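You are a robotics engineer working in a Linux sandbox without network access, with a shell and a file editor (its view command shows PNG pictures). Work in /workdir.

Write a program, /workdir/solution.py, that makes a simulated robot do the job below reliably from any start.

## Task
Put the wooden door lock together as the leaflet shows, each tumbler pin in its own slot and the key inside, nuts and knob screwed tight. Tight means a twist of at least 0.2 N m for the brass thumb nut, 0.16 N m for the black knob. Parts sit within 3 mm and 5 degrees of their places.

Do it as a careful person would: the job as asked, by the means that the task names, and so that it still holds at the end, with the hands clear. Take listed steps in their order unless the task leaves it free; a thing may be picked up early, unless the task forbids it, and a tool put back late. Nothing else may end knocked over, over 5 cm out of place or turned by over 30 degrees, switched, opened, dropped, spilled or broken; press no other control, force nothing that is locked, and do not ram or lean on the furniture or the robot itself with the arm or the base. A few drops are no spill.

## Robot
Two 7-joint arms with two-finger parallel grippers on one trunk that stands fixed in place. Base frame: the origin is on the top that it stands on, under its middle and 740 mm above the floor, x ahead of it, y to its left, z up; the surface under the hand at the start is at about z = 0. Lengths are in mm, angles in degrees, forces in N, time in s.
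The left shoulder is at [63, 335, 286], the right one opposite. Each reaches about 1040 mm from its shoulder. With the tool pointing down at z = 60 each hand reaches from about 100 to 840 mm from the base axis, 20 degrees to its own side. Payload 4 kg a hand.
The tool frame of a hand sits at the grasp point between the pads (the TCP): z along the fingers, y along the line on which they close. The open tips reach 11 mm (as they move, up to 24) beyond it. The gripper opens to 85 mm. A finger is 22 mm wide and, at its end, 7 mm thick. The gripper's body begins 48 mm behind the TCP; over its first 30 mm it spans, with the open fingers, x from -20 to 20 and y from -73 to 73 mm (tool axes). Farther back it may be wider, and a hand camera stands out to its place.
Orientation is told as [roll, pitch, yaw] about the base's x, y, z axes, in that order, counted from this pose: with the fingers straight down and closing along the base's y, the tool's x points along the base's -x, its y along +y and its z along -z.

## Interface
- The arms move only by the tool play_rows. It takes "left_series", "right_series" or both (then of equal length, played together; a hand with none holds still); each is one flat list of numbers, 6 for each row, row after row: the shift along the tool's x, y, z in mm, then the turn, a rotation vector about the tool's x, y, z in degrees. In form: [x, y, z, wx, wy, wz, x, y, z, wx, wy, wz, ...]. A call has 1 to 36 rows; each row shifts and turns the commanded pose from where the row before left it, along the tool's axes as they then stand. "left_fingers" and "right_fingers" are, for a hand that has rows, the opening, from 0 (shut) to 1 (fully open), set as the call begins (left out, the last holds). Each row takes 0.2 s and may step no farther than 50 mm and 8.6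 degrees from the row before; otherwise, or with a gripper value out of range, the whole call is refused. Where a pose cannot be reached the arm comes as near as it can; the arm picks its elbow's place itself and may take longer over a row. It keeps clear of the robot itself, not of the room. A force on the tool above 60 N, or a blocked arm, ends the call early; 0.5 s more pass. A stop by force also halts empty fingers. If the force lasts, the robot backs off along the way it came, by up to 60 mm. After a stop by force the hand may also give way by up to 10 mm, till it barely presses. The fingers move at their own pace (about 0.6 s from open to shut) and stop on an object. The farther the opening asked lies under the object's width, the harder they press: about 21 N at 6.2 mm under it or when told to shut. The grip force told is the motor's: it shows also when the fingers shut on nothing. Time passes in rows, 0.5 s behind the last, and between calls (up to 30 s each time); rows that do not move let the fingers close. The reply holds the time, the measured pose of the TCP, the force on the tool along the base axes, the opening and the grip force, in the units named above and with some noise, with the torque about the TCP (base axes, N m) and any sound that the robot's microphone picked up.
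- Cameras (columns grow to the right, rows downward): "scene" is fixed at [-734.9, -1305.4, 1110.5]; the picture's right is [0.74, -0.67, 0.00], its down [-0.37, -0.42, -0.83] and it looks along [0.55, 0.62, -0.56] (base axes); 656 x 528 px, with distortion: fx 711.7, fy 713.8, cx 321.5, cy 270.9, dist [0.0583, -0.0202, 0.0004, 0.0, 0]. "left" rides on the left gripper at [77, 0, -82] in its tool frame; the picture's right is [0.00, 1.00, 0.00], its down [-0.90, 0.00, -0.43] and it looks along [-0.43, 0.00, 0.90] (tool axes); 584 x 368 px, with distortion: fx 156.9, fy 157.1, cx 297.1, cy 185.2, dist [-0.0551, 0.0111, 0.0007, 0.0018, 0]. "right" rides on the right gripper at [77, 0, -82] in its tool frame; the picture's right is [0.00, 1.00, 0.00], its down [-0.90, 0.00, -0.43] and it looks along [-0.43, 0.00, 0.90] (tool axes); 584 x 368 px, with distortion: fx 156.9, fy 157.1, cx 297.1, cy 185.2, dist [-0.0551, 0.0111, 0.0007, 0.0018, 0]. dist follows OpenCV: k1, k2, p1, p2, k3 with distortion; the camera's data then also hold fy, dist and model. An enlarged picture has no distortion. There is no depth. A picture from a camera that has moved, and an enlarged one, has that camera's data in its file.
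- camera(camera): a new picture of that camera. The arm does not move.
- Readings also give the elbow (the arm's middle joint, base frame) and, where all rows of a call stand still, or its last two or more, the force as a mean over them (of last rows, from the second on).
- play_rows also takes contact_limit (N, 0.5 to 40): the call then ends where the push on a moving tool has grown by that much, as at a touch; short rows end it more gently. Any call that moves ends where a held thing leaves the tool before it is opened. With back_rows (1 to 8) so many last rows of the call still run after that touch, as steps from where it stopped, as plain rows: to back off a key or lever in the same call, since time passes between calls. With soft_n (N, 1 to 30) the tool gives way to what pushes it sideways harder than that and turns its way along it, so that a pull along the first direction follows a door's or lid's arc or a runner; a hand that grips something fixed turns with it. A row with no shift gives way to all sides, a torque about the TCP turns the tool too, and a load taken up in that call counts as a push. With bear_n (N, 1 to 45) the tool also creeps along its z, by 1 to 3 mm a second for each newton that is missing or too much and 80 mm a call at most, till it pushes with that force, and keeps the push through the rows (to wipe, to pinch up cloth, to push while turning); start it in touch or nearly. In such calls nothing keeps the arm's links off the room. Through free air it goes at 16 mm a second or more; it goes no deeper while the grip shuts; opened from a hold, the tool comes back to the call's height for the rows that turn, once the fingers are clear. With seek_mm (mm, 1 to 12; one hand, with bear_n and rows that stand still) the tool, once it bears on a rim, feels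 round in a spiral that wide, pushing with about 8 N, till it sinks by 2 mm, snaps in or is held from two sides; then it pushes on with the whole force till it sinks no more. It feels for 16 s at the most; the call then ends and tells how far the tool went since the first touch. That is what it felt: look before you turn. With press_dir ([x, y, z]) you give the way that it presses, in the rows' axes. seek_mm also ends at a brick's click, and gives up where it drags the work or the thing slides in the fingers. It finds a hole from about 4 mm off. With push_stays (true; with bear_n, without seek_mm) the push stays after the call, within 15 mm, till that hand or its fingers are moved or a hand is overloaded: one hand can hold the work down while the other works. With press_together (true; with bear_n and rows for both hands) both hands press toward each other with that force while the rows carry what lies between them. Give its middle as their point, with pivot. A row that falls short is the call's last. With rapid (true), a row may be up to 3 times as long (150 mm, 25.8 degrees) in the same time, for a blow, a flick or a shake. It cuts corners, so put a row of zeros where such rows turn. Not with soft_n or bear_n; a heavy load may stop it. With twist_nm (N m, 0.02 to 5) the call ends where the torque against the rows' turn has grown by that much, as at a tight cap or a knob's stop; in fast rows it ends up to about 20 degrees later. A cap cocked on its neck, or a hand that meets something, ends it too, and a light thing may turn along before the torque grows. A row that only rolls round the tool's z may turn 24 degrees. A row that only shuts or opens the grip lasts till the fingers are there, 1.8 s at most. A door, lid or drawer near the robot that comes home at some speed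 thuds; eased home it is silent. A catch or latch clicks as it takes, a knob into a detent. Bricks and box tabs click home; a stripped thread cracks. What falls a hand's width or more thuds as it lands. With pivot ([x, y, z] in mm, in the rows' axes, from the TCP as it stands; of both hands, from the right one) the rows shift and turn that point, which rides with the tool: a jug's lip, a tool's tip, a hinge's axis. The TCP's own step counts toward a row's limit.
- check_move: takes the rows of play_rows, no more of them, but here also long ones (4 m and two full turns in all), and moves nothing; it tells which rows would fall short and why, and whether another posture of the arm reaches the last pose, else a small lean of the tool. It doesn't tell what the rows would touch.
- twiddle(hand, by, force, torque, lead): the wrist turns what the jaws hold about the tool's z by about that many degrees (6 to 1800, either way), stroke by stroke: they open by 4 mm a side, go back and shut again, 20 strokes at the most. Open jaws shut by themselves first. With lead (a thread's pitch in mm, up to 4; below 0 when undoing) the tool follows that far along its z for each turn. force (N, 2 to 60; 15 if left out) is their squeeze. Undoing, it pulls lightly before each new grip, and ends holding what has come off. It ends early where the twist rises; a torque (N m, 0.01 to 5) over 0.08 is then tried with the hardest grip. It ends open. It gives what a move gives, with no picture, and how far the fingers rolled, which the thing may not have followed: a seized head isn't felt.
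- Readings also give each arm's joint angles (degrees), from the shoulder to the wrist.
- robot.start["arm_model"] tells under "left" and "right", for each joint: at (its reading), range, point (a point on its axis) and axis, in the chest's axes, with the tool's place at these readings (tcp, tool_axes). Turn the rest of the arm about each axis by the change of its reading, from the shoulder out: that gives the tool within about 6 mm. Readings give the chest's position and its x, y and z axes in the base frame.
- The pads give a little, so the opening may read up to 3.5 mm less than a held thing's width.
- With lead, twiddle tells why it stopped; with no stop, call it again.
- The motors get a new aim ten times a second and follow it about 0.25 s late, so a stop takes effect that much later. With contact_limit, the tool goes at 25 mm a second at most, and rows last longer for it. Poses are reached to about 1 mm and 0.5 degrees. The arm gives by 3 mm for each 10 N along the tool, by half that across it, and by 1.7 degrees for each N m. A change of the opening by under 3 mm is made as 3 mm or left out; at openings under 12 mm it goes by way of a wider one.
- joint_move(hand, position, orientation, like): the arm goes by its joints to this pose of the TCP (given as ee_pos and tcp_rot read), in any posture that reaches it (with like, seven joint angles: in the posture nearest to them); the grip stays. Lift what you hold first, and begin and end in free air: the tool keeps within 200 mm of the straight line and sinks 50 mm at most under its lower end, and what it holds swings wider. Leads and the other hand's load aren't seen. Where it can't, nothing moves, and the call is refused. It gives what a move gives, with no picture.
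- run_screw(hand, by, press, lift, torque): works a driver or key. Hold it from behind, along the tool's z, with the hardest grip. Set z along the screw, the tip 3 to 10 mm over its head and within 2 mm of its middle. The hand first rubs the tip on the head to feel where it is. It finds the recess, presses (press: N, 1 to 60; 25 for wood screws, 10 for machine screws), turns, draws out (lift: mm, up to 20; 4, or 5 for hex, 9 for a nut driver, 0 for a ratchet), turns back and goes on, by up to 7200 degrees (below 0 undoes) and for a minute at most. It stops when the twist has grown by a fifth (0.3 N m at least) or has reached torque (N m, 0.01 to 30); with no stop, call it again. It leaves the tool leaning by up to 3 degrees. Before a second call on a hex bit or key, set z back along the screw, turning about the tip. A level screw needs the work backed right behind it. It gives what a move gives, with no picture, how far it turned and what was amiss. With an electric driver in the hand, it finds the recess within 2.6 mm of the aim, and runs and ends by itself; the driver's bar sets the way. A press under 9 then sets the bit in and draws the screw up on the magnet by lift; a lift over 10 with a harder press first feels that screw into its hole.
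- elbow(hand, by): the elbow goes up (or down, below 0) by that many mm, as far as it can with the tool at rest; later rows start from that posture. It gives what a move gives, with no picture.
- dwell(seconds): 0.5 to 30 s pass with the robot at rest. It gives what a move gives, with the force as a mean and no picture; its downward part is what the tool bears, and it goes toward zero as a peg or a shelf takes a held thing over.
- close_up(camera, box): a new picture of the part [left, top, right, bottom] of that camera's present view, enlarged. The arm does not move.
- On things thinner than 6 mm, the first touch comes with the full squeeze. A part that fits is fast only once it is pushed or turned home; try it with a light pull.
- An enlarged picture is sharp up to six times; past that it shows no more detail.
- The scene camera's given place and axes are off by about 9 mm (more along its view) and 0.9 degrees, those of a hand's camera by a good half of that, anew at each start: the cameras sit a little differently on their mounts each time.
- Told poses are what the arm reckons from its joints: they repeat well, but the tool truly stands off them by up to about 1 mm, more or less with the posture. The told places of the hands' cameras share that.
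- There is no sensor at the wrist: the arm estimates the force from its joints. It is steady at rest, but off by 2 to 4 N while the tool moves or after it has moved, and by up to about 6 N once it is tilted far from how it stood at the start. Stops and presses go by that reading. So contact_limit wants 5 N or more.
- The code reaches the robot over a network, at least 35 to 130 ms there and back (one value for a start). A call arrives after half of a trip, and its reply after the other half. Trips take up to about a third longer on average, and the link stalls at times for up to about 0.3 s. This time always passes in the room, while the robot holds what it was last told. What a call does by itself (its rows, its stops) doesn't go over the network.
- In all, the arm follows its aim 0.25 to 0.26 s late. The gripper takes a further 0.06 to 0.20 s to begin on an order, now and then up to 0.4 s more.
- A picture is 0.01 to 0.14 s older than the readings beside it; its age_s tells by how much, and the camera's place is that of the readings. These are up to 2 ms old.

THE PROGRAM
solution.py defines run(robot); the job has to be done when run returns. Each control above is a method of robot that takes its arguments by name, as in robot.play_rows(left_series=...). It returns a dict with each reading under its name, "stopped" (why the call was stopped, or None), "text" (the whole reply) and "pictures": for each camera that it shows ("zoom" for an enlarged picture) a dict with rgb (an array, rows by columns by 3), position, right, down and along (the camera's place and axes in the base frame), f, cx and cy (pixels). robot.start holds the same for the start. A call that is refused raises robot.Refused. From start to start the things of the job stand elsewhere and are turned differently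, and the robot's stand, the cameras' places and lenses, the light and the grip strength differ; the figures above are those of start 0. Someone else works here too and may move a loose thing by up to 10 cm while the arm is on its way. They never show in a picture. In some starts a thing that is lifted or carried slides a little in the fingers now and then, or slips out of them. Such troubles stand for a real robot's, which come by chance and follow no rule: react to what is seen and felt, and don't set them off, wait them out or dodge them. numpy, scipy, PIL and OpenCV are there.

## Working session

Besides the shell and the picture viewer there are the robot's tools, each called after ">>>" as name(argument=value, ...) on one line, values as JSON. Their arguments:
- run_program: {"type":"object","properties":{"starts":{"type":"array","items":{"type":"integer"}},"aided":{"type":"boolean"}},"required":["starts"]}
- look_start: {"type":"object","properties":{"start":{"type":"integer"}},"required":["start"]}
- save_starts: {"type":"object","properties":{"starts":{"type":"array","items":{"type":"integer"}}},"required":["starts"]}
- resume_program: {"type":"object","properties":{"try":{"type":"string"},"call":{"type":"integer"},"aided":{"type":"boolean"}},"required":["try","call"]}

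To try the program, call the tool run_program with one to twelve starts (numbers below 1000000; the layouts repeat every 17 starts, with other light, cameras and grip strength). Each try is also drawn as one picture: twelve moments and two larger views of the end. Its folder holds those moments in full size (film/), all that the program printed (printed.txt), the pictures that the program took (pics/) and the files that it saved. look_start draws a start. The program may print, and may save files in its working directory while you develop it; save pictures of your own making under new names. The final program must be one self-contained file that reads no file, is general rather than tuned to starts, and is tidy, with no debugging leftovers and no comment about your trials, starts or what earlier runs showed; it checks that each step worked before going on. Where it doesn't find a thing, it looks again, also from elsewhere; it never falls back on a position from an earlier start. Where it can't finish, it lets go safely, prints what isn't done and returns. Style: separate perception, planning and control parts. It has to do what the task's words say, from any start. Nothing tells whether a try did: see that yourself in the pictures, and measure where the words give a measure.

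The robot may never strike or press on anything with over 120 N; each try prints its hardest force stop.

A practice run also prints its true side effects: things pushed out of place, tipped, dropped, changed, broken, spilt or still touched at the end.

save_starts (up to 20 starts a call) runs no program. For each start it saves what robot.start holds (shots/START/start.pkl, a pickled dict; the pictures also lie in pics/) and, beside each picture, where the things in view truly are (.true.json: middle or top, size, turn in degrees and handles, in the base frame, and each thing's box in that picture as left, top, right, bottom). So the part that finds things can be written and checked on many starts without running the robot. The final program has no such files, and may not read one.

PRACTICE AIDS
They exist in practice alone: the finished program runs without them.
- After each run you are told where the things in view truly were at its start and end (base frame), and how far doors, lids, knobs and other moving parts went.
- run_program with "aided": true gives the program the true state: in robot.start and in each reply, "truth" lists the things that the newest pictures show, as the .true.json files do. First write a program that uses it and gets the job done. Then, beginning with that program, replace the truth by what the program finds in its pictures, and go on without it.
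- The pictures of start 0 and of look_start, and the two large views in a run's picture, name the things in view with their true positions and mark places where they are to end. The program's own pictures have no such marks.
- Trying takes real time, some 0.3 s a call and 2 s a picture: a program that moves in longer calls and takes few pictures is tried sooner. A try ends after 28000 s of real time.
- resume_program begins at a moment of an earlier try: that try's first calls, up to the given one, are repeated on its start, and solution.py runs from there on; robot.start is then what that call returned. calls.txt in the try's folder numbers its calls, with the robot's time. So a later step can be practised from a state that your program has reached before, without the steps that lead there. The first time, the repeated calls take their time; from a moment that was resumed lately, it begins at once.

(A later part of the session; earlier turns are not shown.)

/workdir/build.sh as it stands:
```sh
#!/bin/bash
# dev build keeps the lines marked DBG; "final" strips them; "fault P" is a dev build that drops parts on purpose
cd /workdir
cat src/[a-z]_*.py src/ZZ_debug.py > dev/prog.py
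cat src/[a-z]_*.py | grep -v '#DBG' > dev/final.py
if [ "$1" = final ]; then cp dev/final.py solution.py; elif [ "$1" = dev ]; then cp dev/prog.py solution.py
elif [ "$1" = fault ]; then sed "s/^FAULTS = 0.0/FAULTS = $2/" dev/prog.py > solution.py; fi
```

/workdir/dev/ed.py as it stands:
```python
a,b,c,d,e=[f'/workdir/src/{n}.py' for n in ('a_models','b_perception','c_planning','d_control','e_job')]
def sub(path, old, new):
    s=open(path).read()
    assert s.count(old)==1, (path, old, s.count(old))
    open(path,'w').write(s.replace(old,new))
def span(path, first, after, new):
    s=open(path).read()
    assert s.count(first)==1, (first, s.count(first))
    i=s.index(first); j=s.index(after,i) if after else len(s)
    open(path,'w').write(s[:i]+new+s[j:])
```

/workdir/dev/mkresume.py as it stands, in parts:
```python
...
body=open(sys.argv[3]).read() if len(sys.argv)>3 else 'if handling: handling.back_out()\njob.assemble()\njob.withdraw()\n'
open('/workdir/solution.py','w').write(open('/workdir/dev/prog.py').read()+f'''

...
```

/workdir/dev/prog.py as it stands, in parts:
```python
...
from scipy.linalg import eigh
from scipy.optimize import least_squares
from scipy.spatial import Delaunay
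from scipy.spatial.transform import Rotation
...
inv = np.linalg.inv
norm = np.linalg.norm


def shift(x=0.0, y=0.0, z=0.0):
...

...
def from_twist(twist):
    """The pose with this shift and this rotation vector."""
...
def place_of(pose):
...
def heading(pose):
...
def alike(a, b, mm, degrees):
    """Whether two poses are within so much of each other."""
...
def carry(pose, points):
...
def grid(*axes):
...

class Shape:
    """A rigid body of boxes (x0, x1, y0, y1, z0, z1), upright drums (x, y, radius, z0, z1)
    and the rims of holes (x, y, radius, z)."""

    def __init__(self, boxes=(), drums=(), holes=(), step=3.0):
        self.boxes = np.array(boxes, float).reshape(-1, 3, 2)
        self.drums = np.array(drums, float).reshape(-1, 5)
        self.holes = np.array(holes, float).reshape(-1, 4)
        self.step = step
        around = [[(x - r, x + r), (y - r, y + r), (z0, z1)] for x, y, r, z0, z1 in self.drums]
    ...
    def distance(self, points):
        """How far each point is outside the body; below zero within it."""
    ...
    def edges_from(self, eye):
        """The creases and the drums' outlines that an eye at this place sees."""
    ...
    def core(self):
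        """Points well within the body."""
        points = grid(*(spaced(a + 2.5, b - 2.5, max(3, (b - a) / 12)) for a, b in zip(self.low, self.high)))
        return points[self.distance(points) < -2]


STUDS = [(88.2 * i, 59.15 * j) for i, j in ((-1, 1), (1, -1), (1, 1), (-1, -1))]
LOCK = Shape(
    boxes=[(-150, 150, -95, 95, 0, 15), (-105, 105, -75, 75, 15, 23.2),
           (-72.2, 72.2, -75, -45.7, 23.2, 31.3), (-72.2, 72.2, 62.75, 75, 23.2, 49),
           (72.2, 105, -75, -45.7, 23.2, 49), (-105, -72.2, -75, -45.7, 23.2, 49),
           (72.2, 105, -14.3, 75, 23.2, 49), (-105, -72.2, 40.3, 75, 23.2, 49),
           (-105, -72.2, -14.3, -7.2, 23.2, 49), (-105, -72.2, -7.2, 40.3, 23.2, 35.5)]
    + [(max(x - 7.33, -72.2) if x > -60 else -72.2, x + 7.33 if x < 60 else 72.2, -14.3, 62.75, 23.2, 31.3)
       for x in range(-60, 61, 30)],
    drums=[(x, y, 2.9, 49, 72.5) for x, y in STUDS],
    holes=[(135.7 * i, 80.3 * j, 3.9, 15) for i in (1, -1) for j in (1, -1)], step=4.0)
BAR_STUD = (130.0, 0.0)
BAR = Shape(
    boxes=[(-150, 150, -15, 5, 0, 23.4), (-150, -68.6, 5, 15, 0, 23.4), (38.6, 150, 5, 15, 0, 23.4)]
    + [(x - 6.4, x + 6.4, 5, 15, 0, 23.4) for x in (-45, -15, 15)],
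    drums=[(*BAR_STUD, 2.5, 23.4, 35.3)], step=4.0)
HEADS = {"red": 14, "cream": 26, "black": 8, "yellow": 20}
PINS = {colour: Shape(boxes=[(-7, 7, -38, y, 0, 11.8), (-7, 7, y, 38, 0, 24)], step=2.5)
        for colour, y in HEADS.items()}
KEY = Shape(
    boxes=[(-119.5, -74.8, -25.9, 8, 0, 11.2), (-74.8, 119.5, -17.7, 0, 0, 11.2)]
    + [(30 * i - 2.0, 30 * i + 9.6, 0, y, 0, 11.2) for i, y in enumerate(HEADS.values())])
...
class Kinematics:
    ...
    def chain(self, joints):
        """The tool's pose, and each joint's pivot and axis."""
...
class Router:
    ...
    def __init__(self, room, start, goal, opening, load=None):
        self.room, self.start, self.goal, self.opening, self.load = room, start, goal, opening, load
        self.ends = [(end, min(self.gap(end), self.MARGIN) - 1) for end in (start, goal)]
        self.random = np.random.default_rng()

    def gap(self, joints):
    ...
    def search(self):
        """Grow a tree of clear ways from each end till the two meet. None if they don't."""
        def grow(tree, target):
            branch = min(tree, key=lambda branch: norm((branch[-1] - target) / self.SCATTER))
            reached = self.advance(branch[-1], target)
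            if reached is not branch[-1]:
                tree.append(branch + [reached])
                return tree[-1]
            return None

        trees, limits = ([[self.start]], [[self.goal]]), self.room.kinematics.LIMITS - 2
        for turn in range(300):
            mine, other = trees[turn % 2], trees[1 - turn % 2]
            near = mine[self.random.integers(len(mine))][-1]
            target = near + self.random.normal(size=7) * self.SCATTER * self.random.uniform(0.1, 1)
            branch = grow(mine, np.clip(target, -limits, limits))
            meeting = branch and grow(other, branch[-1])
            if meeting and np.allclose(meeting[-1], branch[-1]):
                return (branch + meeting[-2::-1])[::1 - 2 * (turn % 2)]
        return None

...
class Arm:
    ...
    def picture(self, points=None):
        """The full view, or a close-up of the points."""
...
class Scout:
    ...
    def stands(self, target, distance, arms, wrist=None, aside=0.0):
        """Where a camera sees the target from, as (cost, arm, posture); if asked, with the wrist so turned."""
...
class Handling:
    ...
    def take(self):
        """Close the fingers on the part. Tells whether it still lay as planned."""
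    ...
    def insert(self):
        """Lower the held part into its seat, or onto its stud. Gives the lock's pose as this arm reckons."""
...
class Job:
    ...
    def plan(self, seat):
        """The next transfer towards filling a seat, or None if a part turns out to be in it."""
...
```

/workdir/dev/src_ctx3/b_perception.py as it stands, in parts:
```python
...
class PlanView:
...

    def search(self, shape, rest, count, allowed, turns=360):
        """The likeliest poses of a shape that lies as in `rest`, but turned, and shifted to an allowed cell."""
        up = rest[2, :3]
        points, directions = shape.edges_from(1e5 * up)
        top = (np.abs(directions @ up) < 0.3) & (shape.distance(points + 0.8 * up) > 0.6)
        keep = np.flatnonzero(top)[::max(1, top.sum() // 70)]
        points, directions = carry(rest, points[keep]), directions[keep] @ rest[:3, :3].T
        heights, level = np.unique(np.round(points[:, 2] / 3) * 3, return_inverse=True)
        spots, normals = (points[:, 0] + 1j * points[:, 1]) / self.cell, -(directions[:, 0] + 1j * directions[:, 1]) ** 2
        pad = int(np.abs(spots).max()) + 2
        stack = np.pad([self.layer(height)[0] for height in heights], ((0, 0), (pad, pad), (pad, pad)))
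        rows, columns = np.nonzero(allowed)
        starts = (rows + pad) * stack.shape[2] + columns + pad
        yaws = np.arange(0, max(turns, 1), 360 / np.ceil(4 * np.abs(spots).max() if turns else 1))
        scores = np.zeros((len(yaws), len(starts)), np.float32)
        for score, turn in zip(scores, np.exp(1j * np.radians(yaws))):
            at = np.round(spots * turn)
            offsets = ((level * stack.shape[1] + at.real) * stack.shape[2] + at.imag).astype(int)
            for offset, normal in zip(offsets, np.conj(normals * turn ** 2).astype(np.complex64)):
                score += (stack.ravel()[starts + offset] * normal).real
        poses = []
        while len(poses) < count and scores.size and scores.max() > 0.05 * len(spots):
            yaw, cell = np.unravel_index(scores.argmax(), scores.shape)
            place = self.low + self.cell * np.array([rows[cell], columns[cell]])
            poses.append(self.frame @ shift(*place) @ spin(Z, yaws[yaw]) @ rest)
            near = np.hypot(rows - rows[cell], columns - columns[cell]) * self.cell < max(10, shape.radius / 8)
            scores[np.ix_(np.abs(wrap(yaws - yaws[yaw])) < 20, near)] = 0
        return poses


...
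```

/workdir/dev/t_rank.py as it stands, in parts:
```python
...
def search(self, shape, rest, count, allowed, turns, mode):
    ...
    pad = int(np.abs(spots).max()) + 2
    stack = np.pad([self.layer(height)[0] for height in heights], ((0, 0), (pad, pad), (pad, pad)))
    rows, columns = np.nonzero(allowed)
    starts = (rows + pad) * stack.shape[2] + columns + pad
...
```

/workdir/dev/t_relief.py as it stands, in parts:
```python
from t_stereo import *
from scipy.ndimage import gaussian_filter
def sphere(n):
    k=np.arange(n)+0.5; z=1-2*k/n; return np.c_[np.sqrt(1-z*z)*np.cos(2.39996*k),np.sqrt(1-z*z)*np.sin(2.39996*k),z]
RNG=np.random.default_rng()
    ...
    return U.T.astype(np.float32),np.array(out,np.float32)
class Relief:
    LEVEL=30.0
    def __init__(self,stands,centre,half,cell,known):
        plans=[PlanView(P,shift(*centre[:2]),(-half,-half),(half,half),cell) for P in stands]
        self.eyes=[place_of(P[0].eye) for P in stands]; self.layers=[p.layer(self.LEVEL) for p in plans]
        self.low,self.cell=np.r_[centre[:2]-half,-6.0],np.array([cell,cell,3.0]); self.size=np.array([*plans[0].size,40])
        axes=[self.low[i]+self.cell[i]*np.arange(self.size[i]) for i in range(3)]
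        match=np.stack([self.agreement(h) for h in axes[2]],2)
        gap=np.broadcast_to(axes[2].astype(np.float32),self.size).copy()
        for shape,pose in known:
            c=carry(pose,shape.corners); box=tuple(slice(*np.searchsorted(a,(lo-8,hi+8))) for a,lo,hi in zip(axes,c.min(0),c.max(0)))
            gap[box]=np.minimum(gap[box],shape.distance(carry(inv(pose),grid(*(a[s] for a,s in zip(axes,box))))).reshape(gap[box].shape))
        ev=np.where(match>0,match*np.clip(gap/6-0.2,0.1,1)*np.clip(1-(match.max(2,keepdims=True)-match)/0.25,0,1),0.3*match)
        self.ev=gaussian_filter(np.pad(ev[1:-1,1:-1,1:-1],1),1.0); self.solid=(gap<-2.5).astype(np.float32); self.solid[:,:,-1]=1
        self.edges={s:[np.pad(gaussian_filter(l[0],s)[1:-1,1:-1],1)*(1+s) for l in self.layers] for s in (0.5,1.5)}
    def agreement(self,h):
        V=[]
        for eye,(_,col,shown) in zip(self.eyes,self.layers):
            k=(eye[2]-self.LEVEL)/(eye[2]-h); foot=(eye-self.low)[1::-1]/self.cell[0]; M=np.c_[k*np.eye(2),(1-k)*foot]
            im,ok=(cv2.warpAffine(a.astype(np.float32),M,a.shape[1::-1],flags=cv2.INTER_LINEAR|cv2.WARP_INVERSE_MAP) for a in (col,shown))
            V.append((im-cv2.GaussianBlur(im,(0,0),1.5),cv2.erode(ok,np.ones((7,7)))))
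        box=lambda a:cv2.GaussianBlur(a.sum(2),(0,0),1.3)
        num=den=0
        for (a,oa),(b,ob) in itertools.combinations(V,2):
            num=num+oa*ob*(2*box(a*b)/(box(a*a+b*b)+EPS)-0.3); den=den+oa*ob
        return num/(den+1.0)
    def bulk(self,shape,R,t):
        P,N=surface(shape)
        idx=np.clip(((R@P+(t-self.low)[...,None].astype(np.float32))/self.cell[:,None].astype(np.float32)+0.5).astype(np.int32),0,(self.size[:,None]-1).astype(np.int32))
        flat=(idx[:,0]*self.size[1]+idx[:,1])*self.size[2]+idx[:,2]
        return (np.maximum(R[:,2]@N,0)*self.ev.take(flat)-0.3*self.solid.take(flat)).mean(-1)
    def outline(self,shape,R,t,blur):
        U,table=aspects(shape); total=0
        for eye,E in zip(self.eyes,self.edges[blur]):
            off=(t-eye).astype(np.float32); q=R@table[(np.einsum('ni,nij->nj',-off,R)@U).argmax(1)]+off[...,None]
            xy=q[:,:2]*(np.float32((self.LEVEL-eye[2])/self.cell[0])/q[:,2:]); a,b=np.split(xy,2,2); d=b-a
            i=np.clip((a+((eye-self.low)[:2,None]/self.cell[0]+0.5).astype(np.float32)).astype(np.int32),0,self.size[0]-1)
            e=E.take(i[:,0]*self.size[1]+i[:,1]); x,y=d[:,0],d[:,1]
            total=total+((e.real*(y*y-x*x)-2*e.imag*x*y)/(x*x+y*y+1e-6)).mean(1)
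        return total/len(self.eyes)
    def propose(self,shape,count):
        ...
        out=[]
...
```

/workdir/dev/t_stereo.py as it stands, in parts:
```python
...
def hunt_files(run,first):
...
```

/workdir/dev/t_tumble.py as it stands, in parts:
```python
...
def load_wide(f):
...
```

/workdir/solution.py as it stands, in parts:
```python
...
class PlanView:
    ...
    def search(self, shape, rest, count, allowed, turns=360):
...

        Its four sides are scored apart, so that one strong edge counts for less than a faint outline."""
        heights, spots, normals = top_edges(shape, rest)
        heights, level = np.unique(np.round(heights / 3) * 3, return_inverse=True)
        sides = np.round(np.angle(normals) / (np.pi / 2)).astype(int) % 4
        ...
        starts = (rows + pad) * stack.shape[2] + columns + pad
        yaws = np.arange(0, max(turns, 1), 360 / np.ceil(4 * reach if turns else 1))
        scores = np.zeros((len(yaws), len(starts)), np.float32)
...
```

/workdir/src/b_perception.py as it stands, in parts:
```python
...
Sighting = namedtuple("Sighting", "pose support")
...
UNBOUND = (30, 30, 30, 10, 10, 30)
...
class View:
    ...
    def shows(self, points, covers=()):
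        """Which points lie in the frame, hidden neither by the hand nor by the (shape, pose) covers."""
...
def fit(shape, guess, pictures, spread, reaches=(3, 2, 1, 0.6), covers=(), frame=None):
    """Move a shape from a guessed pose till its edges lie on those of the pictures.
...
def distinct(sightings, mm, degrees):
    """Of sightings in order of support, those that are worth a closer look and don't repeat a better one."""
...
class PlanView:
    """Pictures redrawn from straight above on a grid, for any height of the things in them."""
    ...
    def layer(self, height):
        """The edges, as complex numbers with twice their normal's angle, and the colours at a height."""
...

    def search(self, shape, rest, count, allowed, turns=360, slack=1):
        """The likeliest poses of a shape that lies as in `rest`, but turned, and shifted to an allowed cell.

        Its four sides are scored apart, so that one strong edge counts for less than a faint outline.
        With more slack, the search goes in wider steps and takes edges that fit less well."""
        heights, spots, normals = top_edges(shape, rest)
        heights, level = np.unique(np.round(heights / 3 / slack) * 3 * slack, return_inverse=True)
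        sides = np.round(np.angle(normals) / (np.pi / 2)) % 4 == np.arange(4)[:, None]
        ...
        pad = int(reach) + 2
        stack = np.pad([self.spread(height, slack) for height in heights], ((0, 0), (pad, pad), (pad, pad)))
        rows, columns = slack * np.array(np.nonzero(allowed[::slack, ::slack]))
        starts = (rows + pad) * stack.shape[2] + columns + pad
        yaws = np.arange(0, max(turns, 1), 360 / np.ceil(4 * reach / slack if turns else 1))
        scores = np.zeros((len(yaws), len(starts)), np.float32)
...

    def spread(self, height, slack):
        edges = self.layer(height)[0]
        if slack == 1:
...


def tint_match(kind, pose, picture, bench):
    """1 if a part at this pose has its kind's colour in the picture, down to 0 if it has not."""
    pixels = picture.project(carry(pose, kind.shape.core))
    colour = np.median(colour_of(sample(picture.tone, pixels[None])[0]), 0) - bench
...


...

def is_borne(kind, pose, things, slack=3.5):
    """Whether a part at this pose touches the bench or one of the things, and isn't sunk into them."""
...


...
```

```bash
cd /workdir && cp -r src dev/src_ctx7 && cat > /tmp/e1.py <<'EOF'
import sys; sys.path.insert(0,'/workdir/dev')
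from ed import *
# ---- models
sub(a,'from scipy.optimize import least_squares\n','from scipy.ndimage import gaussian_filter\nfrom scipy.optimize import least_squares\n')
sub(a,'norm = np.linalg.norm\n','norm = np.linalg.norm\nRANDOM = np.random.default_rng()\n')
sub(a,'''class Shape:
''','''def all_round(count):
    """Directions that are spread evenly over the sphere."""
    steps = np.arange(count) + 0.5
    height, angle = 1 - 2 * steps / count, steps * np.pi * (3 - np.sqrt(5))
    return np.c_[np.sqrt(1 - height ** 2) * np.cos(angle), np.sqrt(1 - height ** 2) * np.sin(angle), height]


class Shape:
''')
sub(a,'''        return points[self.distance(points) < -2]
''','''        return points[self.distance(points) < -2]

    @functools.cached_property
    def facets(self):
        """Points scattered over the surface, counted from the middle, and the normals there; one to a column."""
        points = RANDOM.uniform(self.low - 1, self.high + 1, (40000, 3))
        points = points[np.abs(self.distance(points) - 0.5) < 0.5][:160]
        gaps = self.distance(points)
        normals = np.array([self.distance(points + 0.01 * axis) - gaps for axis in (X, Y, Z)]) / 0.01
        return np.float32((points - self.middle).T - normals * gaps), np.float32(normals)

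    @functools.cached_property
    def aspects(self):
        """Directions all round the body, and for each the starts and the ends of dashes along the edges seen from there.

        Edges that run as few others do get more dashes."""
        sides, dashes = all_round(300), []
        for side in sides:
            points, directions = self.edges_from(self.middle + 260 * side)
            shares = np.cumsum((np.abs(directions @ side) < 0.9) / norm(directions @ directions.T, axis=1))
            chosen = np.searchsorted(shares / shares[-1], (np.arange(72) + 0.5) / 72)
            dashes.append((np.r_[points[chosen], (points + directions)[chosen]] - self.middle).T)
        return np.float32(sides.T), np.float32(dashes)
''')
# ---- perception: plain search again
sub(b,'''    def search(self, shape, rest, count, allowed, turns=360, slack=1):''','''    def search(self, shape, rest, count, allowed, turns=360):''')
sub(b,'''        Its four sides are scored apart, so that one strong edge counts for less than a faint outline.
        With more slack, the search goes in wider steps and takes edges that fit less well."""''','''        Its four sides are scored apart, so that one strong edge counts for less than a faint outline."""''')
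sub(b,'np.round(heights / 3 / slack) * 3 * slack','np.round(heights / 3) * 3')
sub(b,'[self.spread(height, slack) for height in heights]','[self.layer(height)[0] for height in heights]')
sub(b,'rows, columns = slack * np.array(np.nonzero(allowed[::slack, ::slack]))','rows, columns = np.nonzero(allowed)')
sub(b,'np.ceil(4 * reach / slack if turns else 1)','np.ceil(4 * reach if turns else 1)')
span(b,'\n    def spread(self, height, slack):','\n\ndef tint_match','''

class Relief:
    """What stands around a place besides the known things, from pictures taken at several stands.

    Space is cut into cells; a cell's evidence is high where the stands agree on a surface in it.
    Poses come in bulk here, as arrays of rotations and of the places of a shape's middle."""

    LEVEL = 30.0

    def __init__(self, stands, place, half, known):
        plans = [PlanView(pictures, shift(*place[:2]), (-half, -half), (half, half), 2.0) for pictures in stands]
        self.eyes = [place_of(pictures[0].eye) for pictures in stands]
        self.layers = [plan.layer(self.LEVEL) for plan in plans]
        self.low, self.cell = np.r_[place[:2] - half, -6.0], np.array([2.0, 2.0, 3.0])
        self.size = np.array([*plans[0].size, 40])
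        axes = [low + cell * np.arange(size) for low, cell, size in zip(self.low, self.cell, self.size)]
        match, gap = np.stack([self.agreement(height) for height in axes[2]], 2), self.gaps(axes, known)
        foremost = np.clip(1 - (match.max(2, keepdims=True) - match) / 0.25, 0, 1)
        evidence = match * np.where(match > 0, np.clip(gap / 6 - 0.2, 0.1, 1) * foremost, 0.3)
        self.evidence = gaussian_filter(np.pad(evidence[1:-1, 1:-1, 1:-1], 1), 1.0)
        self.filled = np.float32((gap < -2.5) | (axes[2] == axes[2][-1]))
        self.edges = {blur: [(1 + blur) * np.pad(gaussian_filter(edges, blur)[1:-1, 1:-1], 1) for edges, _, _ in self.layers]
                      for blur in (0.5, 1.5)}

    def gaps(self, axes, known):
        """How far each cell is from the bench and from the known things close to it."""
        gap = np.tile(np.float32(axes[2]), (*self.size[:2], 1))
        for shape, pose in known:
            corners = carry(pose, shape.corners)
            block = tuple(slice(*np.searchsorted(axis, (ends.min() - 8, ends.max() + 8))) for axis, ends in zip(axes, corners.T))
            cells = grid(*(axis[span] for axis, span in zip(axes, block)))
            gap[block] = np.minimum(gap[block], shape.distance(carry(inv(pose), cells)).reshape(gap[block].shape))
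        return gap

    def agreement(self, height):
        """How alike the stands' pictures are in their detail, when all they show is taken to be at this height."""
        def nearby(image):
            return cv2.GaussianBlur(image.sum(2), (0, 0), 1.3)

        details = []
        for eye, (_, colours, shown) in zip(self.eyes, self.layers):
            scale = (eye[2] - self.LEVEL) / (eye[2] - height)
            warp = np.c_[scale * np.eye(2), (1 - scale) * ((eye - self.low) / self.cell)[1::-1]]
            colours, shown = (cv2.warpAffine(np.float32(image), warp, shown.shape[::-1], flags=cv2.INTER_LINEAR | cv2.WARP_INVERSE_MAP)
                              for image in (colours, shown))
            details.append((colours - cv2.GaussianBlur(colours, (0, 0), 1.5), cv2.erode(shown, np.ones((7, 7)))))
        pairs = [(2 * nearby(a * b) / (nearby(a * a + b * b) + 3e-4) - 0.3, shown_a * shown_b)
                 for (a, shown_a), (b, shown_b) in itertools.combinations(details, 2)]
        return sum(match * shown for match, shown in pairs) / (1 + sum(shown for _, shown in pairs))

    def bulk(self, shape, turns, places):
        """How much evidence lies on the shape's upper faces, less its share that is sunk into known things."""
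        points, normals = shape.facets
        cells = (turns @ points + np.float32(places - self.low)[..., None]) / np.float32(self.cell[:, None]) + 0.5
        cells = np.ravel_multi_index(tuple(np.int32(cells).swapaxes(0, 1)), self.size, "clip")
        return (np.maximum(turns[:, 2] @ normals, 0) * self.evidence.take(cells) - 0.3 * self.filled.take(cells)).mean(1)

    def outline(self, shape, turns, places, blur):
        """How well the shape's edges lie on those that each stand shows."""
        (sides, dashes), scores = shape.aspects, []
        for eye, edges in zip(self.eyes, self.edges[blur]):
            rays = np.float32(places - eye)
            rays = turns @ dashes[(np.einsum("ni,nij->nj", -rays, turns) @ sides).argmax(1)] + rays[..., None]
            starts, ends = np.split(rays[:, :2] / rays[:, 2:] * np.float32((self.LEVEL - eye[2]) / self.cell[0]), 2, axis=2)
            cells = np.int32(starts + np.float32((eye - self.low) / self.cell + 0.5)[:2, None])
            found = edges.take(np.ravel_multi_index(tuple(cells.swapaxes(0, 1)), edges.shape, "clip"))
            x, y = (ends - starts).swapaxes(0, 1)
            scores.append(((found.real * (y * y - x * x) - 2 * found.imag * x * y) / (x * x + y * y + 1e-6)).mean(1))
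        return np.mean(scores, 0)

    def scattered(self, shape, count):
        """Chance poses that each lay an upper face of the shape on some evidence."""
        points, normals = shape.facets
        turns = np.float32(Rotation.random(3 * count).as_matrix())
        turns = turns[np.ptp(turns[:, 2] @ shape.corners.T, axis=1) < 115][:count]
        odds = np.maximum(gaussian_filter(self.evidence, (3, 3, 0)), 1e-9).ravel().astype(float) ** 3
        cells = np.transpose(np.unravel_index(RANDOM.choice(len(odds), len(turns), p=odds / odds.sum()), self.size))
        upper = (RANDOM.random((len(turns), points.shape[1])) * (turns[:, 2] @ normals > 0.4)).argmax(1)
        return turns, self.low + self.cell * cells - np.einsum("nij,jn->ni", turns, points[:, upper])

    def varied(self, shape, turns, places, step, leaps):
        """Each pose and eleven variants, about a step away. With leaps, some are rolled, flipped or slid lengthwise."""
        half, count = (shape.high - shape.low) / 2, len(turns)
        lengthwise, levers = np.eye(3)[half.argmax()], np.sqrt(half @ half - half ** 2)
        changes = RANDOM.normal(size=(count, 12, 6)) * (RANDOM.random((count, 12, 6)) < 0.45)
        changes *= step * np.r_[np.sqrt(half / half.min()), 1 / levers]
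        changes[:, 0] = 0
        if leaps:
            changes[:, 1:3, 3:] = lengthwise * RANDOM.uniform(-np.pi, np.pi, (count, 2, 1))
            changes[:, 3, 3:] = np.pi * np.eye(3)[RANDOM.integers(3, size=count)]
            changes[:, 4:6] = np.r_[lengthwise, 0, 0, 0] * RANDOM.normal(size=(count, 2, 1)) * half.max() / 4
        changes, turns = changes.reshape(-1, 6), turns.repeat(12, 0)
        return (turns @ np.float32(Rotation.from_rotvec(changes[:, 3:]).as_matrix()),
                places.repeat(12, 0) + np.einsum("nij,nj->ni", turns, changes[:, :3]))

    def search(self, shape, count):
        """The likeliest poses of a shape that may lie any way up: chance poses, bettered step by step."""
        turns, places = map(np.concatenate, zip(*(self.scattered(shape, 10000) for _ in range(5))))
        scores = np.concatenate([self.bulk(shape, *lot) for lot in zip(np.array_split(turns, 10), np.array_split(places, 10))])
        best = np.argsort(-scores)[:400]
        for stage, step in enumerate(np.r_[np.geomspace(8, 3, 10), np.geomspace(4, 0.8, 40)]):
            turns, places = self.varied(shape, turns[best], places[best], step, stage >= 10)
            scores = self.bulk(shape, turns, places)
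            if stage >= 10:
                scores = np.sqrt(np.maximum(scores, 1e-4)) * self.outline(shape, turns, places, 1.5 if step > 1.8 else 0.5)
            best = 12 * np.arange(len(best)) + scores.reshape(-1, 12).argmax(1)
        leads = []
        for i in best[np.argsort(-scores[best])]:
            pose = from_twist(np.r_[places[i], Rotation.from_matrix(turns[i]).as_rotvec(degrees=True)]) @ shift(*-shape.middle)
            if len(leads) < count and not any(same_lie(shape, pose, lead) for lead in leads):
                leads.append(pose)
        return leads


def same_lie(shape, a, b):
    """Whether two poses put a shape in about the same place. A round one may be turned about its axis."""
    if len(shape.boxes):
        return alike(a, b, 5, 12)
    return norm(place_of(a) - place_of(b)) < 5 and a[:3, 2] @ b[:3, 2] > 0.98
''')
sub(b,'''def is_borne(''','''def find_perched(kind, stands, place, half, covers):
    """Sightings of a part that may lie any way up and on anything, the best first."""
    found = []
    for guess in Relief(stands, place, half, covers).search(kind.shape, 16):
        seen = sight_jointly(kind, guess, list(itertools.chain(*stands)), covers)
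        if seen.support and is_borne(kind, seen.pose, covers):
            found.append(seen)
    return sorted(found, key=lambda sighting: -sighting.support)


def sight_jointly(kind, guess, pictures, covers):
    """A part fitted to all the pictures that show it; a wrong colour lessens its support."""
    core = carry(guess, kind.shape.core)
    pictures = [picture for picture in pictures if picture.shows(core, covers).mean() > 0.15]
    if not pictures:
        return Sighting(guess, 0.0)
    return fit(kind.shape, guess, pictures, UNBOUND, (3, 1.5, 0.7), covers, shift(*core.mean(0)))


def is_borne(''')
sub(c,'''        self.random = np.random.default_rng()
''','')
s=open(c).read().replace('self.random.','RANDOM.'); open(c,'w').write(s)
EOF
python3 /tmp/e1.py && ./build.sh && cat > dev/t_perch.py <<'EOF'
from t_stereo import *
for run,k in [a.split(':') for a in sys.argv[1:]]:
    D=[load_wide(f) for f in hunt_files(run,int(k))]; d,_,kind,covers,T=D[0]; t0=time.time(); shape=kind.shape
    res=find_perched(kind,[x[1] for x in D],d['place'],d['reach']+shape.radius,covers)
    print(run,k,kind.name,len(D),round(time.time()-t0),'s truth',[(t['centre'],t['yaw'],t['tilt']) for t in T][:4])
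    for p,sup in distinct(res,5,12)[:4]: print('   %.2f'%sup,carry(p,shape.middle).round(),'yaw %.0f tilt %.0f'%(heading(p),np.degrees(np.arccos(p[2,2]))))
EOF
for d in runs/022*; do echo $d; awk '/_wide/{if(!f)f=$NF; n++} /HUNT/{ if(n>=2) print "  ",f,n,$4,$5, substr($0,30,90); f="";n=0}' $d/log.txt | head -8; done
```

```text
runs/022_start0
   150_wide 2 nut [571.72  -213.79 12.83 | 67.77 70.27 -67.74] 0.93 [{'centre': [544.0, -183.0, 7.0], 'yaw': -47.0, 
runs/022_start20
   005_wide 3 bar [313.33 -151.21 30.26 | 2.06 -2.19 -91.69] 0.53 [{'centre': [309.0, -152.0, 39.0], 'yaw': -92.0, '
   034_wide 4 bar [315.90  -151.26 29.89 | -1.42 -1.01 89.90] 0.6 [{'centre': [309.0, -152.0, 39.0], 'yaw': -92.0, '
   058_wide 4 bar [316.81  -151.80 30.37 | 0.98 1.14 88.87] 0.56 [{'centre': [309.0, -152.0, 39.0], 'yaw': -92.0, 't
   089_wide 3 bar [315.20  -151.74 30.39 | 2.19 -1.72 -90.21] 0.56 [{'centre': [309.0, -152.0, 39.0], 'yaw': -92.0, 
   116_wide 3 bar [316.48  -151.87 29.83 | 3.71 3.48 88.35] 0.59 [{'centre': [309.0, -152.0, 39.0], 'yaw': -92.0, 't
   142_wide 3 bar [315.04  -151.71 29.48 | 6.91 6.17 88.17] 0.6 [{'centre': [309.0, -152.0, 39.0], 'yaw': -92.0, 'ti
   164_wide 3 bar [314.61  -151.30 31.60 | -0.59 1.48 -90.37] 0.73 [{'centre': [309.0, -152.0, 39.0], 'yaw': -92.0, 
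   186_wide 4 bar [315.02  -151.31 29.99 | -0.15 0.03 89.68] 0.6 [{'centre': [309.0, -152.0, 39.0], 'yaw': -92.0, 't
runs/022_start22
   065_wide 2 yellow pin [424.20 46.41 7.64 | 12.79 -89.15 12.80] 0.88 [{'centre': [413.0, 43.0, 7.0], 'yaw': 7.0, 
   111_wide 4 front board  [750.84 -39.21 68.00 | 0.55 3.43 0.15] 0.43 [{'centre': [833.0, 7.0, 39.0], 'yaw': -37.0,
   163_wide 3 front board  [557.15 -1.08 44.59 | -0.30 0.14 0.10] 0.49 [{'centre': [833.0, 7.0, 39.0], 'yaw': -37.0,
   182_wide 3 front board  [561.69 -23.33 56.26 | 2.01 3.34 -0.36] 0.43 [{'centre': [833.0, 7.0, 39.0], 'yaw': -37.0
   200_wide 3 front board  [550.63 -17.83 48.70 | -0.51 -8.18 179.69] 0.33 [{'centre': [833.0, 7.0, 39.0], 'yaw': -3
   216_wide 3 front board  [557.12 -1.20 44.75 | -0.31 0.23 0.11] 0.48 [{'centre': [833.0, 7.0, 39.0], 'yaw': -37.0,
   242_wide 3 front board  [667.68 32.14 60.26 | -7.58 -3.41 172.22] 0.29 [{'centre': [833.0, 7.0, 39.0], 'yaw': -37
   265_wide 3 front board  [586.94 -9.37 54.35 | 0.26 2.47 179.95] 0.46 [{'centre': [833.0, 7.0, 39.0], 'yaw': -37.0
runs/022_start25
   005_wide 3 bar [301.44 87.87 -0.37 | -0.10 0.06 20.27] 0.28 [{'centre': [293.0, 91.0, 25.0], 'yaw': 21.0, 'tilt':
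   028_wide 3 bar [507.79  35.70 58.27 | -1.25 4.64 -2.37] 0.32 [{'centre': [293.0, 91.0, 25.0], 'yaw': 21.0, 'tilt'
   043_wide 3 bar [642.70  -66.21 50.86 | 1.15 2.28 0.10] 0.37 [{'centre': [293.0, 91.0, 25.0], 'yaw': 21.0, 'tilt':
   061_wide 3 bar [572.46  56.49 62.28 | -11.32 13.61 -177.59] 0.39 [{'centre': [293.0, 91.0, 25.0], 'yaw': 21.0, 't
   087_wide 3 bar [509.88  -58.45 49.44 | 21.40 -28.52 -173.98] 0.32 [{'centre': [293.0, 91.0, 25.0], 'yaw': 21.0, '
   105_wide 3 bar [524.24  -26.97 47.95 | -6.22 5.11 -2.81] 0.37 [{'centre': [293.0, 91.0, 25.0], 'yaw': 21.0, 'tilt
   127_wide 3 bar [609.94  49.54 59.50 | -5.12 -0.96 179.48] 0.4 [{'centre': [293.0, 91.0, 25.0], 'yaw': 21.0, 'tilt
   147_wide 3 bar [612.29  54.36 53.20 | 1.19 7.79 -179.55] 0.42 [{'centre': [293.0, 91.0, 25.0], 'yaw': 21.0, 'tilt
runs/022_start28
   010_wide 3 bar [416.39 313.84 5.24 | 0.40 10.60 176.31] 0.39 [{'centre': [415.0, 302.0, 15.0], 'yaw': -7.0, 'tilt
   035_wide 4 bar [416.41  308.48 5.36 | 0.32 10.29 172.91] 0.54 [{'centre': [415.0, 302.0, 15.0], 'yaw': -7.0, 'til
   056_wide 3 bar [290.52  -146.79 62.13 | 12.51 -0.01 90.72] 0.42 [{'centre': [415.0, 302.0, 15.0], 'yaw': -7.0, 't
   090_wide 3 bar [286.50  -146.98 50.11 | 5.02 0.21 89.68] 0.43 [{'centre': [415.0, 302.0, 15.0], 'yaw': -7.0, 'til
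   124_wide 3 bar [292.33  -147.44 67.80 | 14.41 5.28 88.68] 0.41 [{'centre': [415.0, 302.0, 15.0], 'yaw': -7.0, 'ti
   154_wide 3 bar [290.67  -330.52 47.08 | 7.51 10.68 89.86] 0.35 [{'centre': [415.0, 302.0, 15.0], 'yaw': -7.0, 'ti
   187_wide 3 bar [398.04  -147.61 64.74 | -2.17 -14.41 86.38] 0.39 [{'centre': [415.0, 302.0, 15.0], 'yaw': -7.0, '
   211_wide 4 bar [416.47  308.21 5.12 | 0.41 10.70 172.88] 0.55 [{'centre': [415.0, 302.0, 15.0], 'yaw': -7.0, 'til
runs/022_start32
   005_wide 3 bar [354.03 314.54 43.83 | 9.97 17.57 91.08] 0.41 [{'centre': [356.0, 286.0, 55.0], 'yaw': -88.0, 'til
   018_wide 3 bar [390.10  357.61 53.18 | 14.94 5.62 -85.71] 0.52 [{'centre': [356.0, 286.0, 55.0], 'yaw': -88.0, 't
   038_wide 3 bar [390.29  336.40 50.91 | -0.32 -2.55 -87.24] 0.44 [{'centre': [356.0, 286.0, 55.0], 'yaw': -88.0, '
   061_wide 3 bar [395.58  284.43 51.48 | 3.64 -3.68 -87.67] 0.47 [{'centre': [356.0, 286.0, 55.0], 'yaw': -88.0, 't
   080_wide 3 bar [395.02  282.14 44.94 | 3.49 -3.17 -87.70] 0.46 [{'centre': [356.0, 286.0, 55.0], 'yaw': -88.0, 't
   099_wide 3 bar [390.72  338.66 58.76 | 3.12 -7.32 -87.03] 0.49 [{'centre': [356.0, 286.0, 55.0], 'yaw': -88.0, 't
   116_wide 3 bar [391.25  289.48 45.11 | -2.24 2.11 -87.57] 0.47 [{'centre': [356.0, 286.0, 55.0], 'yaw': -88.0, 't
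   137_wide 3 bar [390.17  318.03 49.38 | -5.07 -0.66 -87.43] 0.47 [{'centre': [356.0, 286.0, 55.0], 'yaw': -88.0, '
```

```bash
cd /workdir/dev && export OMP_NUM_THREADS=1; (python3 t_perch.py 022_start20:5 022_start25:5 022_start28:10 022_start0:150 > /tmp/p1.txt 2>&1 &) ; python3 t_perch.py 022_start32:5 022_start22:111 022_start22:65 022_start20:34 > /tmp/p2.txt 2>&1; sleep 5; cat /tmp/p1.txt /tmp/p2.txt
```

```text
022_start32 5 bar 3 11 s truth [([356.0, 286.0, 55.0], -88.0, 146)]
   0.75 [355. 285.  55.] yaw -87 tilt 147
   0.59 [354. 315.  53.] yaw -87 tilt 147
   0.59 [362. 286.  65.] yaw 93 tilt 33
   0.46 [363. 285.  56.] yaw -87 tilt 141
022_start22 111 key 4 8 s truth [([497.0, 22.0, 45.0], -30.0, 12)]
   0.65 [541.   6.  43.] yaw -0 tilt 1
   0.34 [656. 199.  23.] yaw -177 tilt 132
   0.27 [612. 198.  21.] yaw -177 tilt 134
   0.24 [543.  -3.  51.] yaw 7 tilt 7
022_start22 65 black pin 2 4 s truth [([429.0, -175.0, 12.0], -44.0, 0)]
   0.36 [410. -80.  31.] yaw 2 tilt 142
   0.36 [507. -95.  29.] yaw -90 tilt 169
   0.34 [555. -89.  29.] yaw 90 tilt 149
   0.25 [ 507. -102.   24.] yaw -90 tilt 150
Traceback (most recent call last):
  File "/workdir/dev/t_perch.py", line 4, in <module>
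    res=find_perched(kind,[x[1] for x in D],d['place'],d['reach']+shape.radius,covers)
  File "/workdir/dev/prog.py", line 809, in find_perched
    for guess in Relief(stands, place, half, covers).search(kind.shape, 16):
                 ~~~~~~^^^^^^^^^^^^^^^^^^^^^^^^^^^^^
  File "/workdir/dev/prog.py", line 651, in __init__
    self.eyes = [place_of(pictures[0].eye) for pictures in stands]
                          ~~~~~~~~^^^
IndexError: list index out of range
```

```bash
cd /workdir && cat /tmp/p1.txt; echo ---; cat /tmp/p2.txt | head -5; pgrep -af t_perch; grep -c "class Relief" src/b_perception.py; grep -n "_wide" runs/022_start22/log.txt | sed -n 1,14p | cut -c1-80
```

```text
022_start20 5 bar 3 12 s truth [([309.0, -152.0, 39.0], -92.0, 90)]
   0.84 [ 309. -152.   39.] yaw -92 tilt 90
   0.69 [ 321. -152.   39.] yaw 88 tilt 90
   0.67 [ 322. -122.   39.] yaw 88 tilt 90
   0.65 [ 321. -152.   39.] yaw -92 tilt 90
022_start25 5 bar 3 10 s truth [([293.0, 91.0, 25.0], 21.0, 86)]
   0.39 [310.  96.  25.] yaw 21 tilt 95
   0.39 [297.  78.  25.] yaw -159 tilt 86
   0.28 [319.  87.  27.] yaw -159 tilt 85
022_start28 10 bar 3 10 s truth [([415.0, 302.0, 15.0], -7.0, 90)]
   0.82 [416. 302.  15.] yaw -7 tilt 90
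   0.69 [417. 314.  15.] yaw 173 tilt 90
   0.69 [387. 318.  15.] yaw 173 tilt 90
   0.46 [416. 314.  16.] yaw -7 tilt 90
022_start0 150 nut 2 4 s truth [([571.0, -221.0, 13.0], -178.0, 90), ([498.0, -466.0, 7.0], -67.0, 0), ([544.0, -183.0, 7.0], -47.0, 0), ([185.0, -256.0, 7.0], 135.0, 0)]
   0.36 [ 543. -185.   16.] yaw 147 tilt 133
   0.28 [ 544. -181.    9.] yaw 56 tilt 24
---
022_start32 5 bar 3 11 s truth [([356.0, 286.0, 55.0], -88.0, 146)]
   0.75 [355. 285.  55.] yaw -87 tilt 147
   0.59 [354. 315.  53.] yaw -87 tilt 147
   0.59 [362. 286.  65.] yaw 93 tilt 33
   0.46 [363. 285.  56.] yaw -87 tilt 141
1
81:  208.3 #107 kept 022_wide
94:  245.9 #130 kept 027_wide
155:  407.2 #218 kept 051_wide
168:  460.6 #238 kept 056_wide
189:  530.6 #266 kept 065_wide
223:  587.3 #310 kept 078_wide
296:  744.6 #406 kept 108_wide
303:  764.8 #412 kept 111_wide
357:  826.0 #470 kept 134_wide
362:  840.2 #477 kept 137_wide
375:  864.4 #488 kept 144_wide
390:  913.3 #513 kept 152_wide
392:  918.8 #515 kept 153_wide
406:  927.2 #523 kept 160_wide
```

```bash
cd /workdir && sed -n 285,420p runs/022_start22/log.txt | grep -v "lead\b\|_lead" | cut -c1-220 | head -60; cd dev; export OMP_NUM_THREADS=1; (python3 t_relief.py 022_start25:5 022_start25:5 022_start25:5 > /tmp/p1.txt 2>&1 &); python3 t_perch.py 022_start25:5 022_start25:5 022_start25:5; sleep 3; cat /tmp/p1.txt
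```

```text
  717.6 #383 CHECK black pin [0.26 -0.09 0.09 | -0.00 -0.02 0.41] 0.77
  717.6 #383 kept 104_check
  717.6 #383 PLAN key right  tilt 0.0 (0, 44, None) 7.78 40
  724.0 #386 resting key [-0.43 -0.48 -0.07 | -0.01 -0.01 -0.05] 0.76
  724.0 #386 kept 105_resting
  727.4 #389 below key [0.14 0.04 0.56 | 0.03 -0.02 -0.01] 0.74
  727.4 #389 kept 106_resting
  729.0 #390 gripped 34.0 38.8
  730.6 #392 held key [0.40 0.31 -0.13 | 0.02 0.09 0.03] 0.71 34.0
  730.6 #392 kept 107_held
  739.5 #397 SETBACK INJECTED drop [426.20 -24.70 144.50 | -175.12 -35.96 -1.52] 0.0
  744.6 #406 kept 108_wide
  744.6 #407 HUNT key [498.57 22.24 39.44 | 5.52 -12.55 -29.31] 0.81 [{'centre': [497.0, 22.0, 45.0], 'yaw': -30.0, 'tilt': 12, 'foot_top_z': [14.0, 76.0]}]
  744.6 #407 PLAN key left  tilt 13.57 (0, 44, None) 3.91 54
  764.8 #411 resting key [-0.11 0.02 0.19 | -0.34 -0.14 -0.04] 0.76
  764.8 #411 kept 110_resting
  764.8 #412 kept 111_wide
  774.6 #419 below key [-0.03 0.01 0.05 | -0.02 -0.02 -0.01] 0.7
  774.6 #419 kept 116_resting
  776.2 #420 gripped 34.0 38.7
  777.8 #422 held key [-0.05 -0.16 -0.66 | -0.05 -0.36 0.10] 0.72 34.0
  777.8 #422 kept 117_held
  779.8 #424 held key [0.00 0.17 0.02 | -0.02 -0.05 -0.07] 0.7 34.0
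  779.8 #424 kept 118_held
  779.8 #425 lockfit [0.31 -0.32 0.24 | 0.08 0.06 0.03] 0.98
  779.8 #425 kept 119_lockfit
  779.8 #425 off [-0.57 0.46 55.58 | -0.14 0.16 -0.05]
  781.6 #427 held key [-0.04 0.07 -0.06 | -0.03 0.08 0.02] 0.74 34.0
  781.6 #427 kept 120_held
  781.6 #428 lockfit [0.25 -0.18 0.06 | 0.09 0.08 0.00] 0.92
  781.6 #428 kept 121_lockfit
  781.6 #428 off [-0.53 0.07 17.13 | -0.19 0.05 -0.05]
  786.9 #431   play left stopped in row 6 (left hand): the force on the tool changed by as much as was asked; the commanded pose now lies on the row's line, as far along as the tool got [-1.1, -2.3, -0.8] [0.57, 0.03, -0
  786.9 #431 down True [0.55 -0.58 1.04 | -0.19 -0.35 0.05] [-1.1, -2.3, -0.8]
  786.9 #432 held key [-0.03 0.07 -0.05 | -0.01 0.16 -0.02] 0.71 34.0
  786.9 #432 kept 122_held
  786.9 #432 seated [0.54 -0.61 1.37 | -0.20 -0.51 0.07]
  792.0 #437 CHECK key [0.45 -1.04 0.45 | -0.01 0.03 -0.05] 0.69
  792.0 #437 kept 123_check
  795.4 #440 lockfit [-0.43 -0.24 0.25 | 0.03 0.11 0.02] 0.93
  795.4 #440 kept 124_lockfit
  795.4 #441 CHECK bar [0.90 0.52 0.07 | 0.00 0.04 0.23] 0.82
  795.4 #441 kept 125_check
  795.4 #442 CHECK key [0.71 -0.97 0.66 | -0.01 0.01 -0.15] 0.75
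  795.4 #442 kept 126_check
  795.4 #443 CHECK yellow pin [0.34 1.48 0.42 | -0.02 0.00 -0.03] 1.0
  795.4 #443 kept 127_check
  795.4 #444 CHECK red pin [-0.12 0.40 -0.03 | -0.01 -0.01 0.10] 0.89
  795.4 #444 kept 128_check
  795.4 #445 CHECK cream pin [-0.42 0.02 0.01 | 0.00 0.00 -0.15] 1.0
  795.4 #445 kept 129_check
  795.4 #446 CHECK black pin [-0.40 -0.57 -0.28 | -0.00 -0.02 0.42] 1.0
  795.4 #446 kept 130_check
  795.4 #446 PLAN front board right  tilt 35.0 (35, 36, None) 17.43 46
  804.8 #450 resting front board [-0.24 0.59 -0.10 | -0.32 -0.04 0.17] 0.79
  804.8 #450 kept 131_resting
  808.2 #453 below front board [-0.04 -0.59 -0.24 | -0.00 -0.14 -0.21] 0.67
  808.2 #453 kept 132_resting
  810.3 #454 gripped 26.0 38.3
  812.0 #456 held front board [0.26 -0.00 -0.10 | 0.06 -0.11 0.14] 0.76 26.0
022_start25 5 bar 3 11 s truth [([293.0, 91.0, 25.0], 21.0, 86)]
   0.30 [318.  91.  32.] yaw -159 tilt 101
   0.27 [326. 102.  27.] yaw 21 tilt 95
022_start25 5 bar 3 10 s truth [([293.0, 91.0, 25.0], 21.0, 86)]
   0.28 [312.  89.  32.] yaw -159 tilt 102
   0.21 [319.  90.  23.] yaw 21 tilt 175
022_start25 5 bar 3 9 s truth [([293.0, 91.0, 25.0], 21.0, 86)]
   0.60 [303.  93.  25.] yaw 21 tilt 95
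022_start25 3 3 4 s truth [([293.0, 91.0, 25.0], 21.0, 86)] best lead 0.197
   0.71 rank 1 sc 0.187 [294.  90.  24.] yaw 21 tilt 92
   0.71 rank 3 sc 0.182 [293.  89.  24.] yaw 21 tilt 94
   0.55 rank 2 sc 0.183 [298.  91.  24.] yaw 21 tilt 94
   0.49 rank 0 sc 0.197 [301.  92.  25.] yaw 21 tilt 94
022_start25 3 2 4 s truth [([293.0, 91.0, 25.0], 21.0, 86)] best lead 0.197
   0.62 rank 1 sc 0.196 [303.  93.  25.] yaw 21 tilt 95
   0.59 rank 7 sc 0.162 [303.  93.  25.] yaw 21 tilt 95
   0.53 rank 0 sc 0.197 [298.  91.  24.] yaw 21 tilt 94
   0.41 rank 3 sc 0.180 [298.  79.  25.] yaw -159 tilt 88
022_start25 3 2 4 s truth [([293.0, 91.0, 25.0], 21.0, 86)] best lead 0.197
   0.60 rank 1 sc 0.196 [303.  93.  25.] yaw 21 tilt 95
   0.60 rank 5 sc 0.170 [303.  93.  25.] yaw 21 tilt 94
   0.49 rank 11 sc 0.133 [297.  80.  26.] yaw -159 tilt 94
   0.49 rank 0 sc 0.197 [298.  91.  24.] yaw 21 tilt 94
```

```bash
cd /workdir/dev && export OMP_NUM_THREADS=1; cat > t_cmp.py <<'EOF'
import t_relief as old
from t_stereo import *
D=[load_wide(f) for f in hunt_files('022_start25',5)]; d,_,kind,covers,T=D[0]; shape=kind.shape; stands=[x[1] for x in D]
A=old.Relief(stands,d['place']*(1,1,0),d['reach']+shape.radius,2.0,covers); B=prog.Relief(stands,d['place'],d['reach']+shape.radius,covers)
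print(d['place'],np.abs(A.ev-B.evidence).max(),np.abs(A.solid-B.filled).max(), A.eyes)
for k in range(2):
  for nm,L in (('old',[l.pose for l in A.propose(shape,5)]),('new',B.search(shape,5))):
    for g in L:
        R=np.float32(g[None,:3,:3]); t=carry(g,shape.middle)[None]
        print(nm,t.round(),'yaw %.0f tilt %.0f'%(heading(g),np.degrees(np.arccos(g[2,2]))),'bulk %.3f %.3f'%(A.bulk(shape,R,t)[0],B.bulk(shape,R,t)[0]),'outl %.3f %.3f'%(A.outline(shape,R,t,0.5)[0],B.outline(shape,R,t,0.5)[0]),'fit %.2f'%sight_jointly(kind,g,sum(stands,[]),covers).support,is_borne(kind,g,covers))
EOF
python3 t_cmp.py
```

```text
[345.8  91.5 192.3] 2.9802322e-08 0.0 [array([366.56, 138.14, 272.28]), array([294.41,  87.8 , 272.16]), array([363.95, 132.38, 268.92])]
old [[295.  90.  21.]] yaw 21 tilt 91 bulk 0.049 0.044 outl 0.904 0.862 fit 0.70 False
old [[297.  79.  25.]] yaw -159 tilt 90 bulk 0.047 0.058 outl 0.866 0.869 fit 0.41 False
old [[313.  85.  24.]] yaw -159 tilt 91 bulk 0.053 0.057 outl 0.805 0.797 fit 0.38 False
old [[295.  91.  28.]] yaw 21 tilt 94 bulk 0.044 0.046 outl 0.854 0.861 fit 0.70 True
old [[305.  94.  20.]] yaw 21 tilt 92 bulk 0.042 0.048 outl 0.861 0.812 fit 0.59 False
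new [[299.  79.  24.]] yaw -159 tilt 85 bulk 0.043 0.067 outl 0.859 0.883 fit 0.38 False
new [[296.  90.  20.]] yaw 21 tilt 94 bulk 0.043 0.053 outl 0.905 0.913 fit 0.69 False
new [[296.  78.  29.]] yaw -159 tilt 84 bulk 0.040 0.060 outl 0.832 0.856 fit 0.39 False
new [[289.  76.  23.]] yaw -159 tilt 92 bulk 0.052 0.069 outl 0.772 0.797 fit 0.41 False
new [[305.  82.  25.]] yaw -159 tilt 91 bulk 0.043 0.064 outl 0.824 0.818 fit 0.37 False
old [[295.  91.  21.]] yaw 21 tilt 91 bulk 0.045 0.044 outl 0.929 0.897 fit 0.69 False
old [[297.  79.  23.]] yaw -159 tilt 89 bulk 0.049 0.060 outl 0.852 0.855 fit 0.45 False
old [[295.  90.  25.]] yaw 21 tilt 95 bulk 0.047 0.048 outl 0.862 0.861 fit 0.70 True
old [[313.  85.  25.]] yaw -159 tilt 90 bulk 0.052 0.055 outl 0.817 0.812 fit 0.38 False
old [[310.  84.  19.]] yaw -159 tilt 91 bulk 0.049 0.059 outl 0.832 0.833 fit 0.38 False
new [[300.  79.  22.]] yaw -159 tilt 85 bulk 0.041 0.067 outl 0.845 0.880 fit 0.40 False
new [[304.  80.  19.]] yaw -159 tilt 86 bulk 0.037 0.065 outl 0.823 0.850 fit 0.38 False
new [[298.  79.  28.]] yaw -159 tilt 85 bulk 0.038 0.062 outl 0.838 0.869 fit 0.39 False
new [[307.  82.  24.]] yaw -159 tilt 86 bulk 0.047 0.066 outl 0.802 0.826 fit 0.36 False
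new [[294.  90.  24.]] yaw 21 tilt 95 bulk 0.043 0.055 outl 0.889 0.883 fit 0.69 False
```

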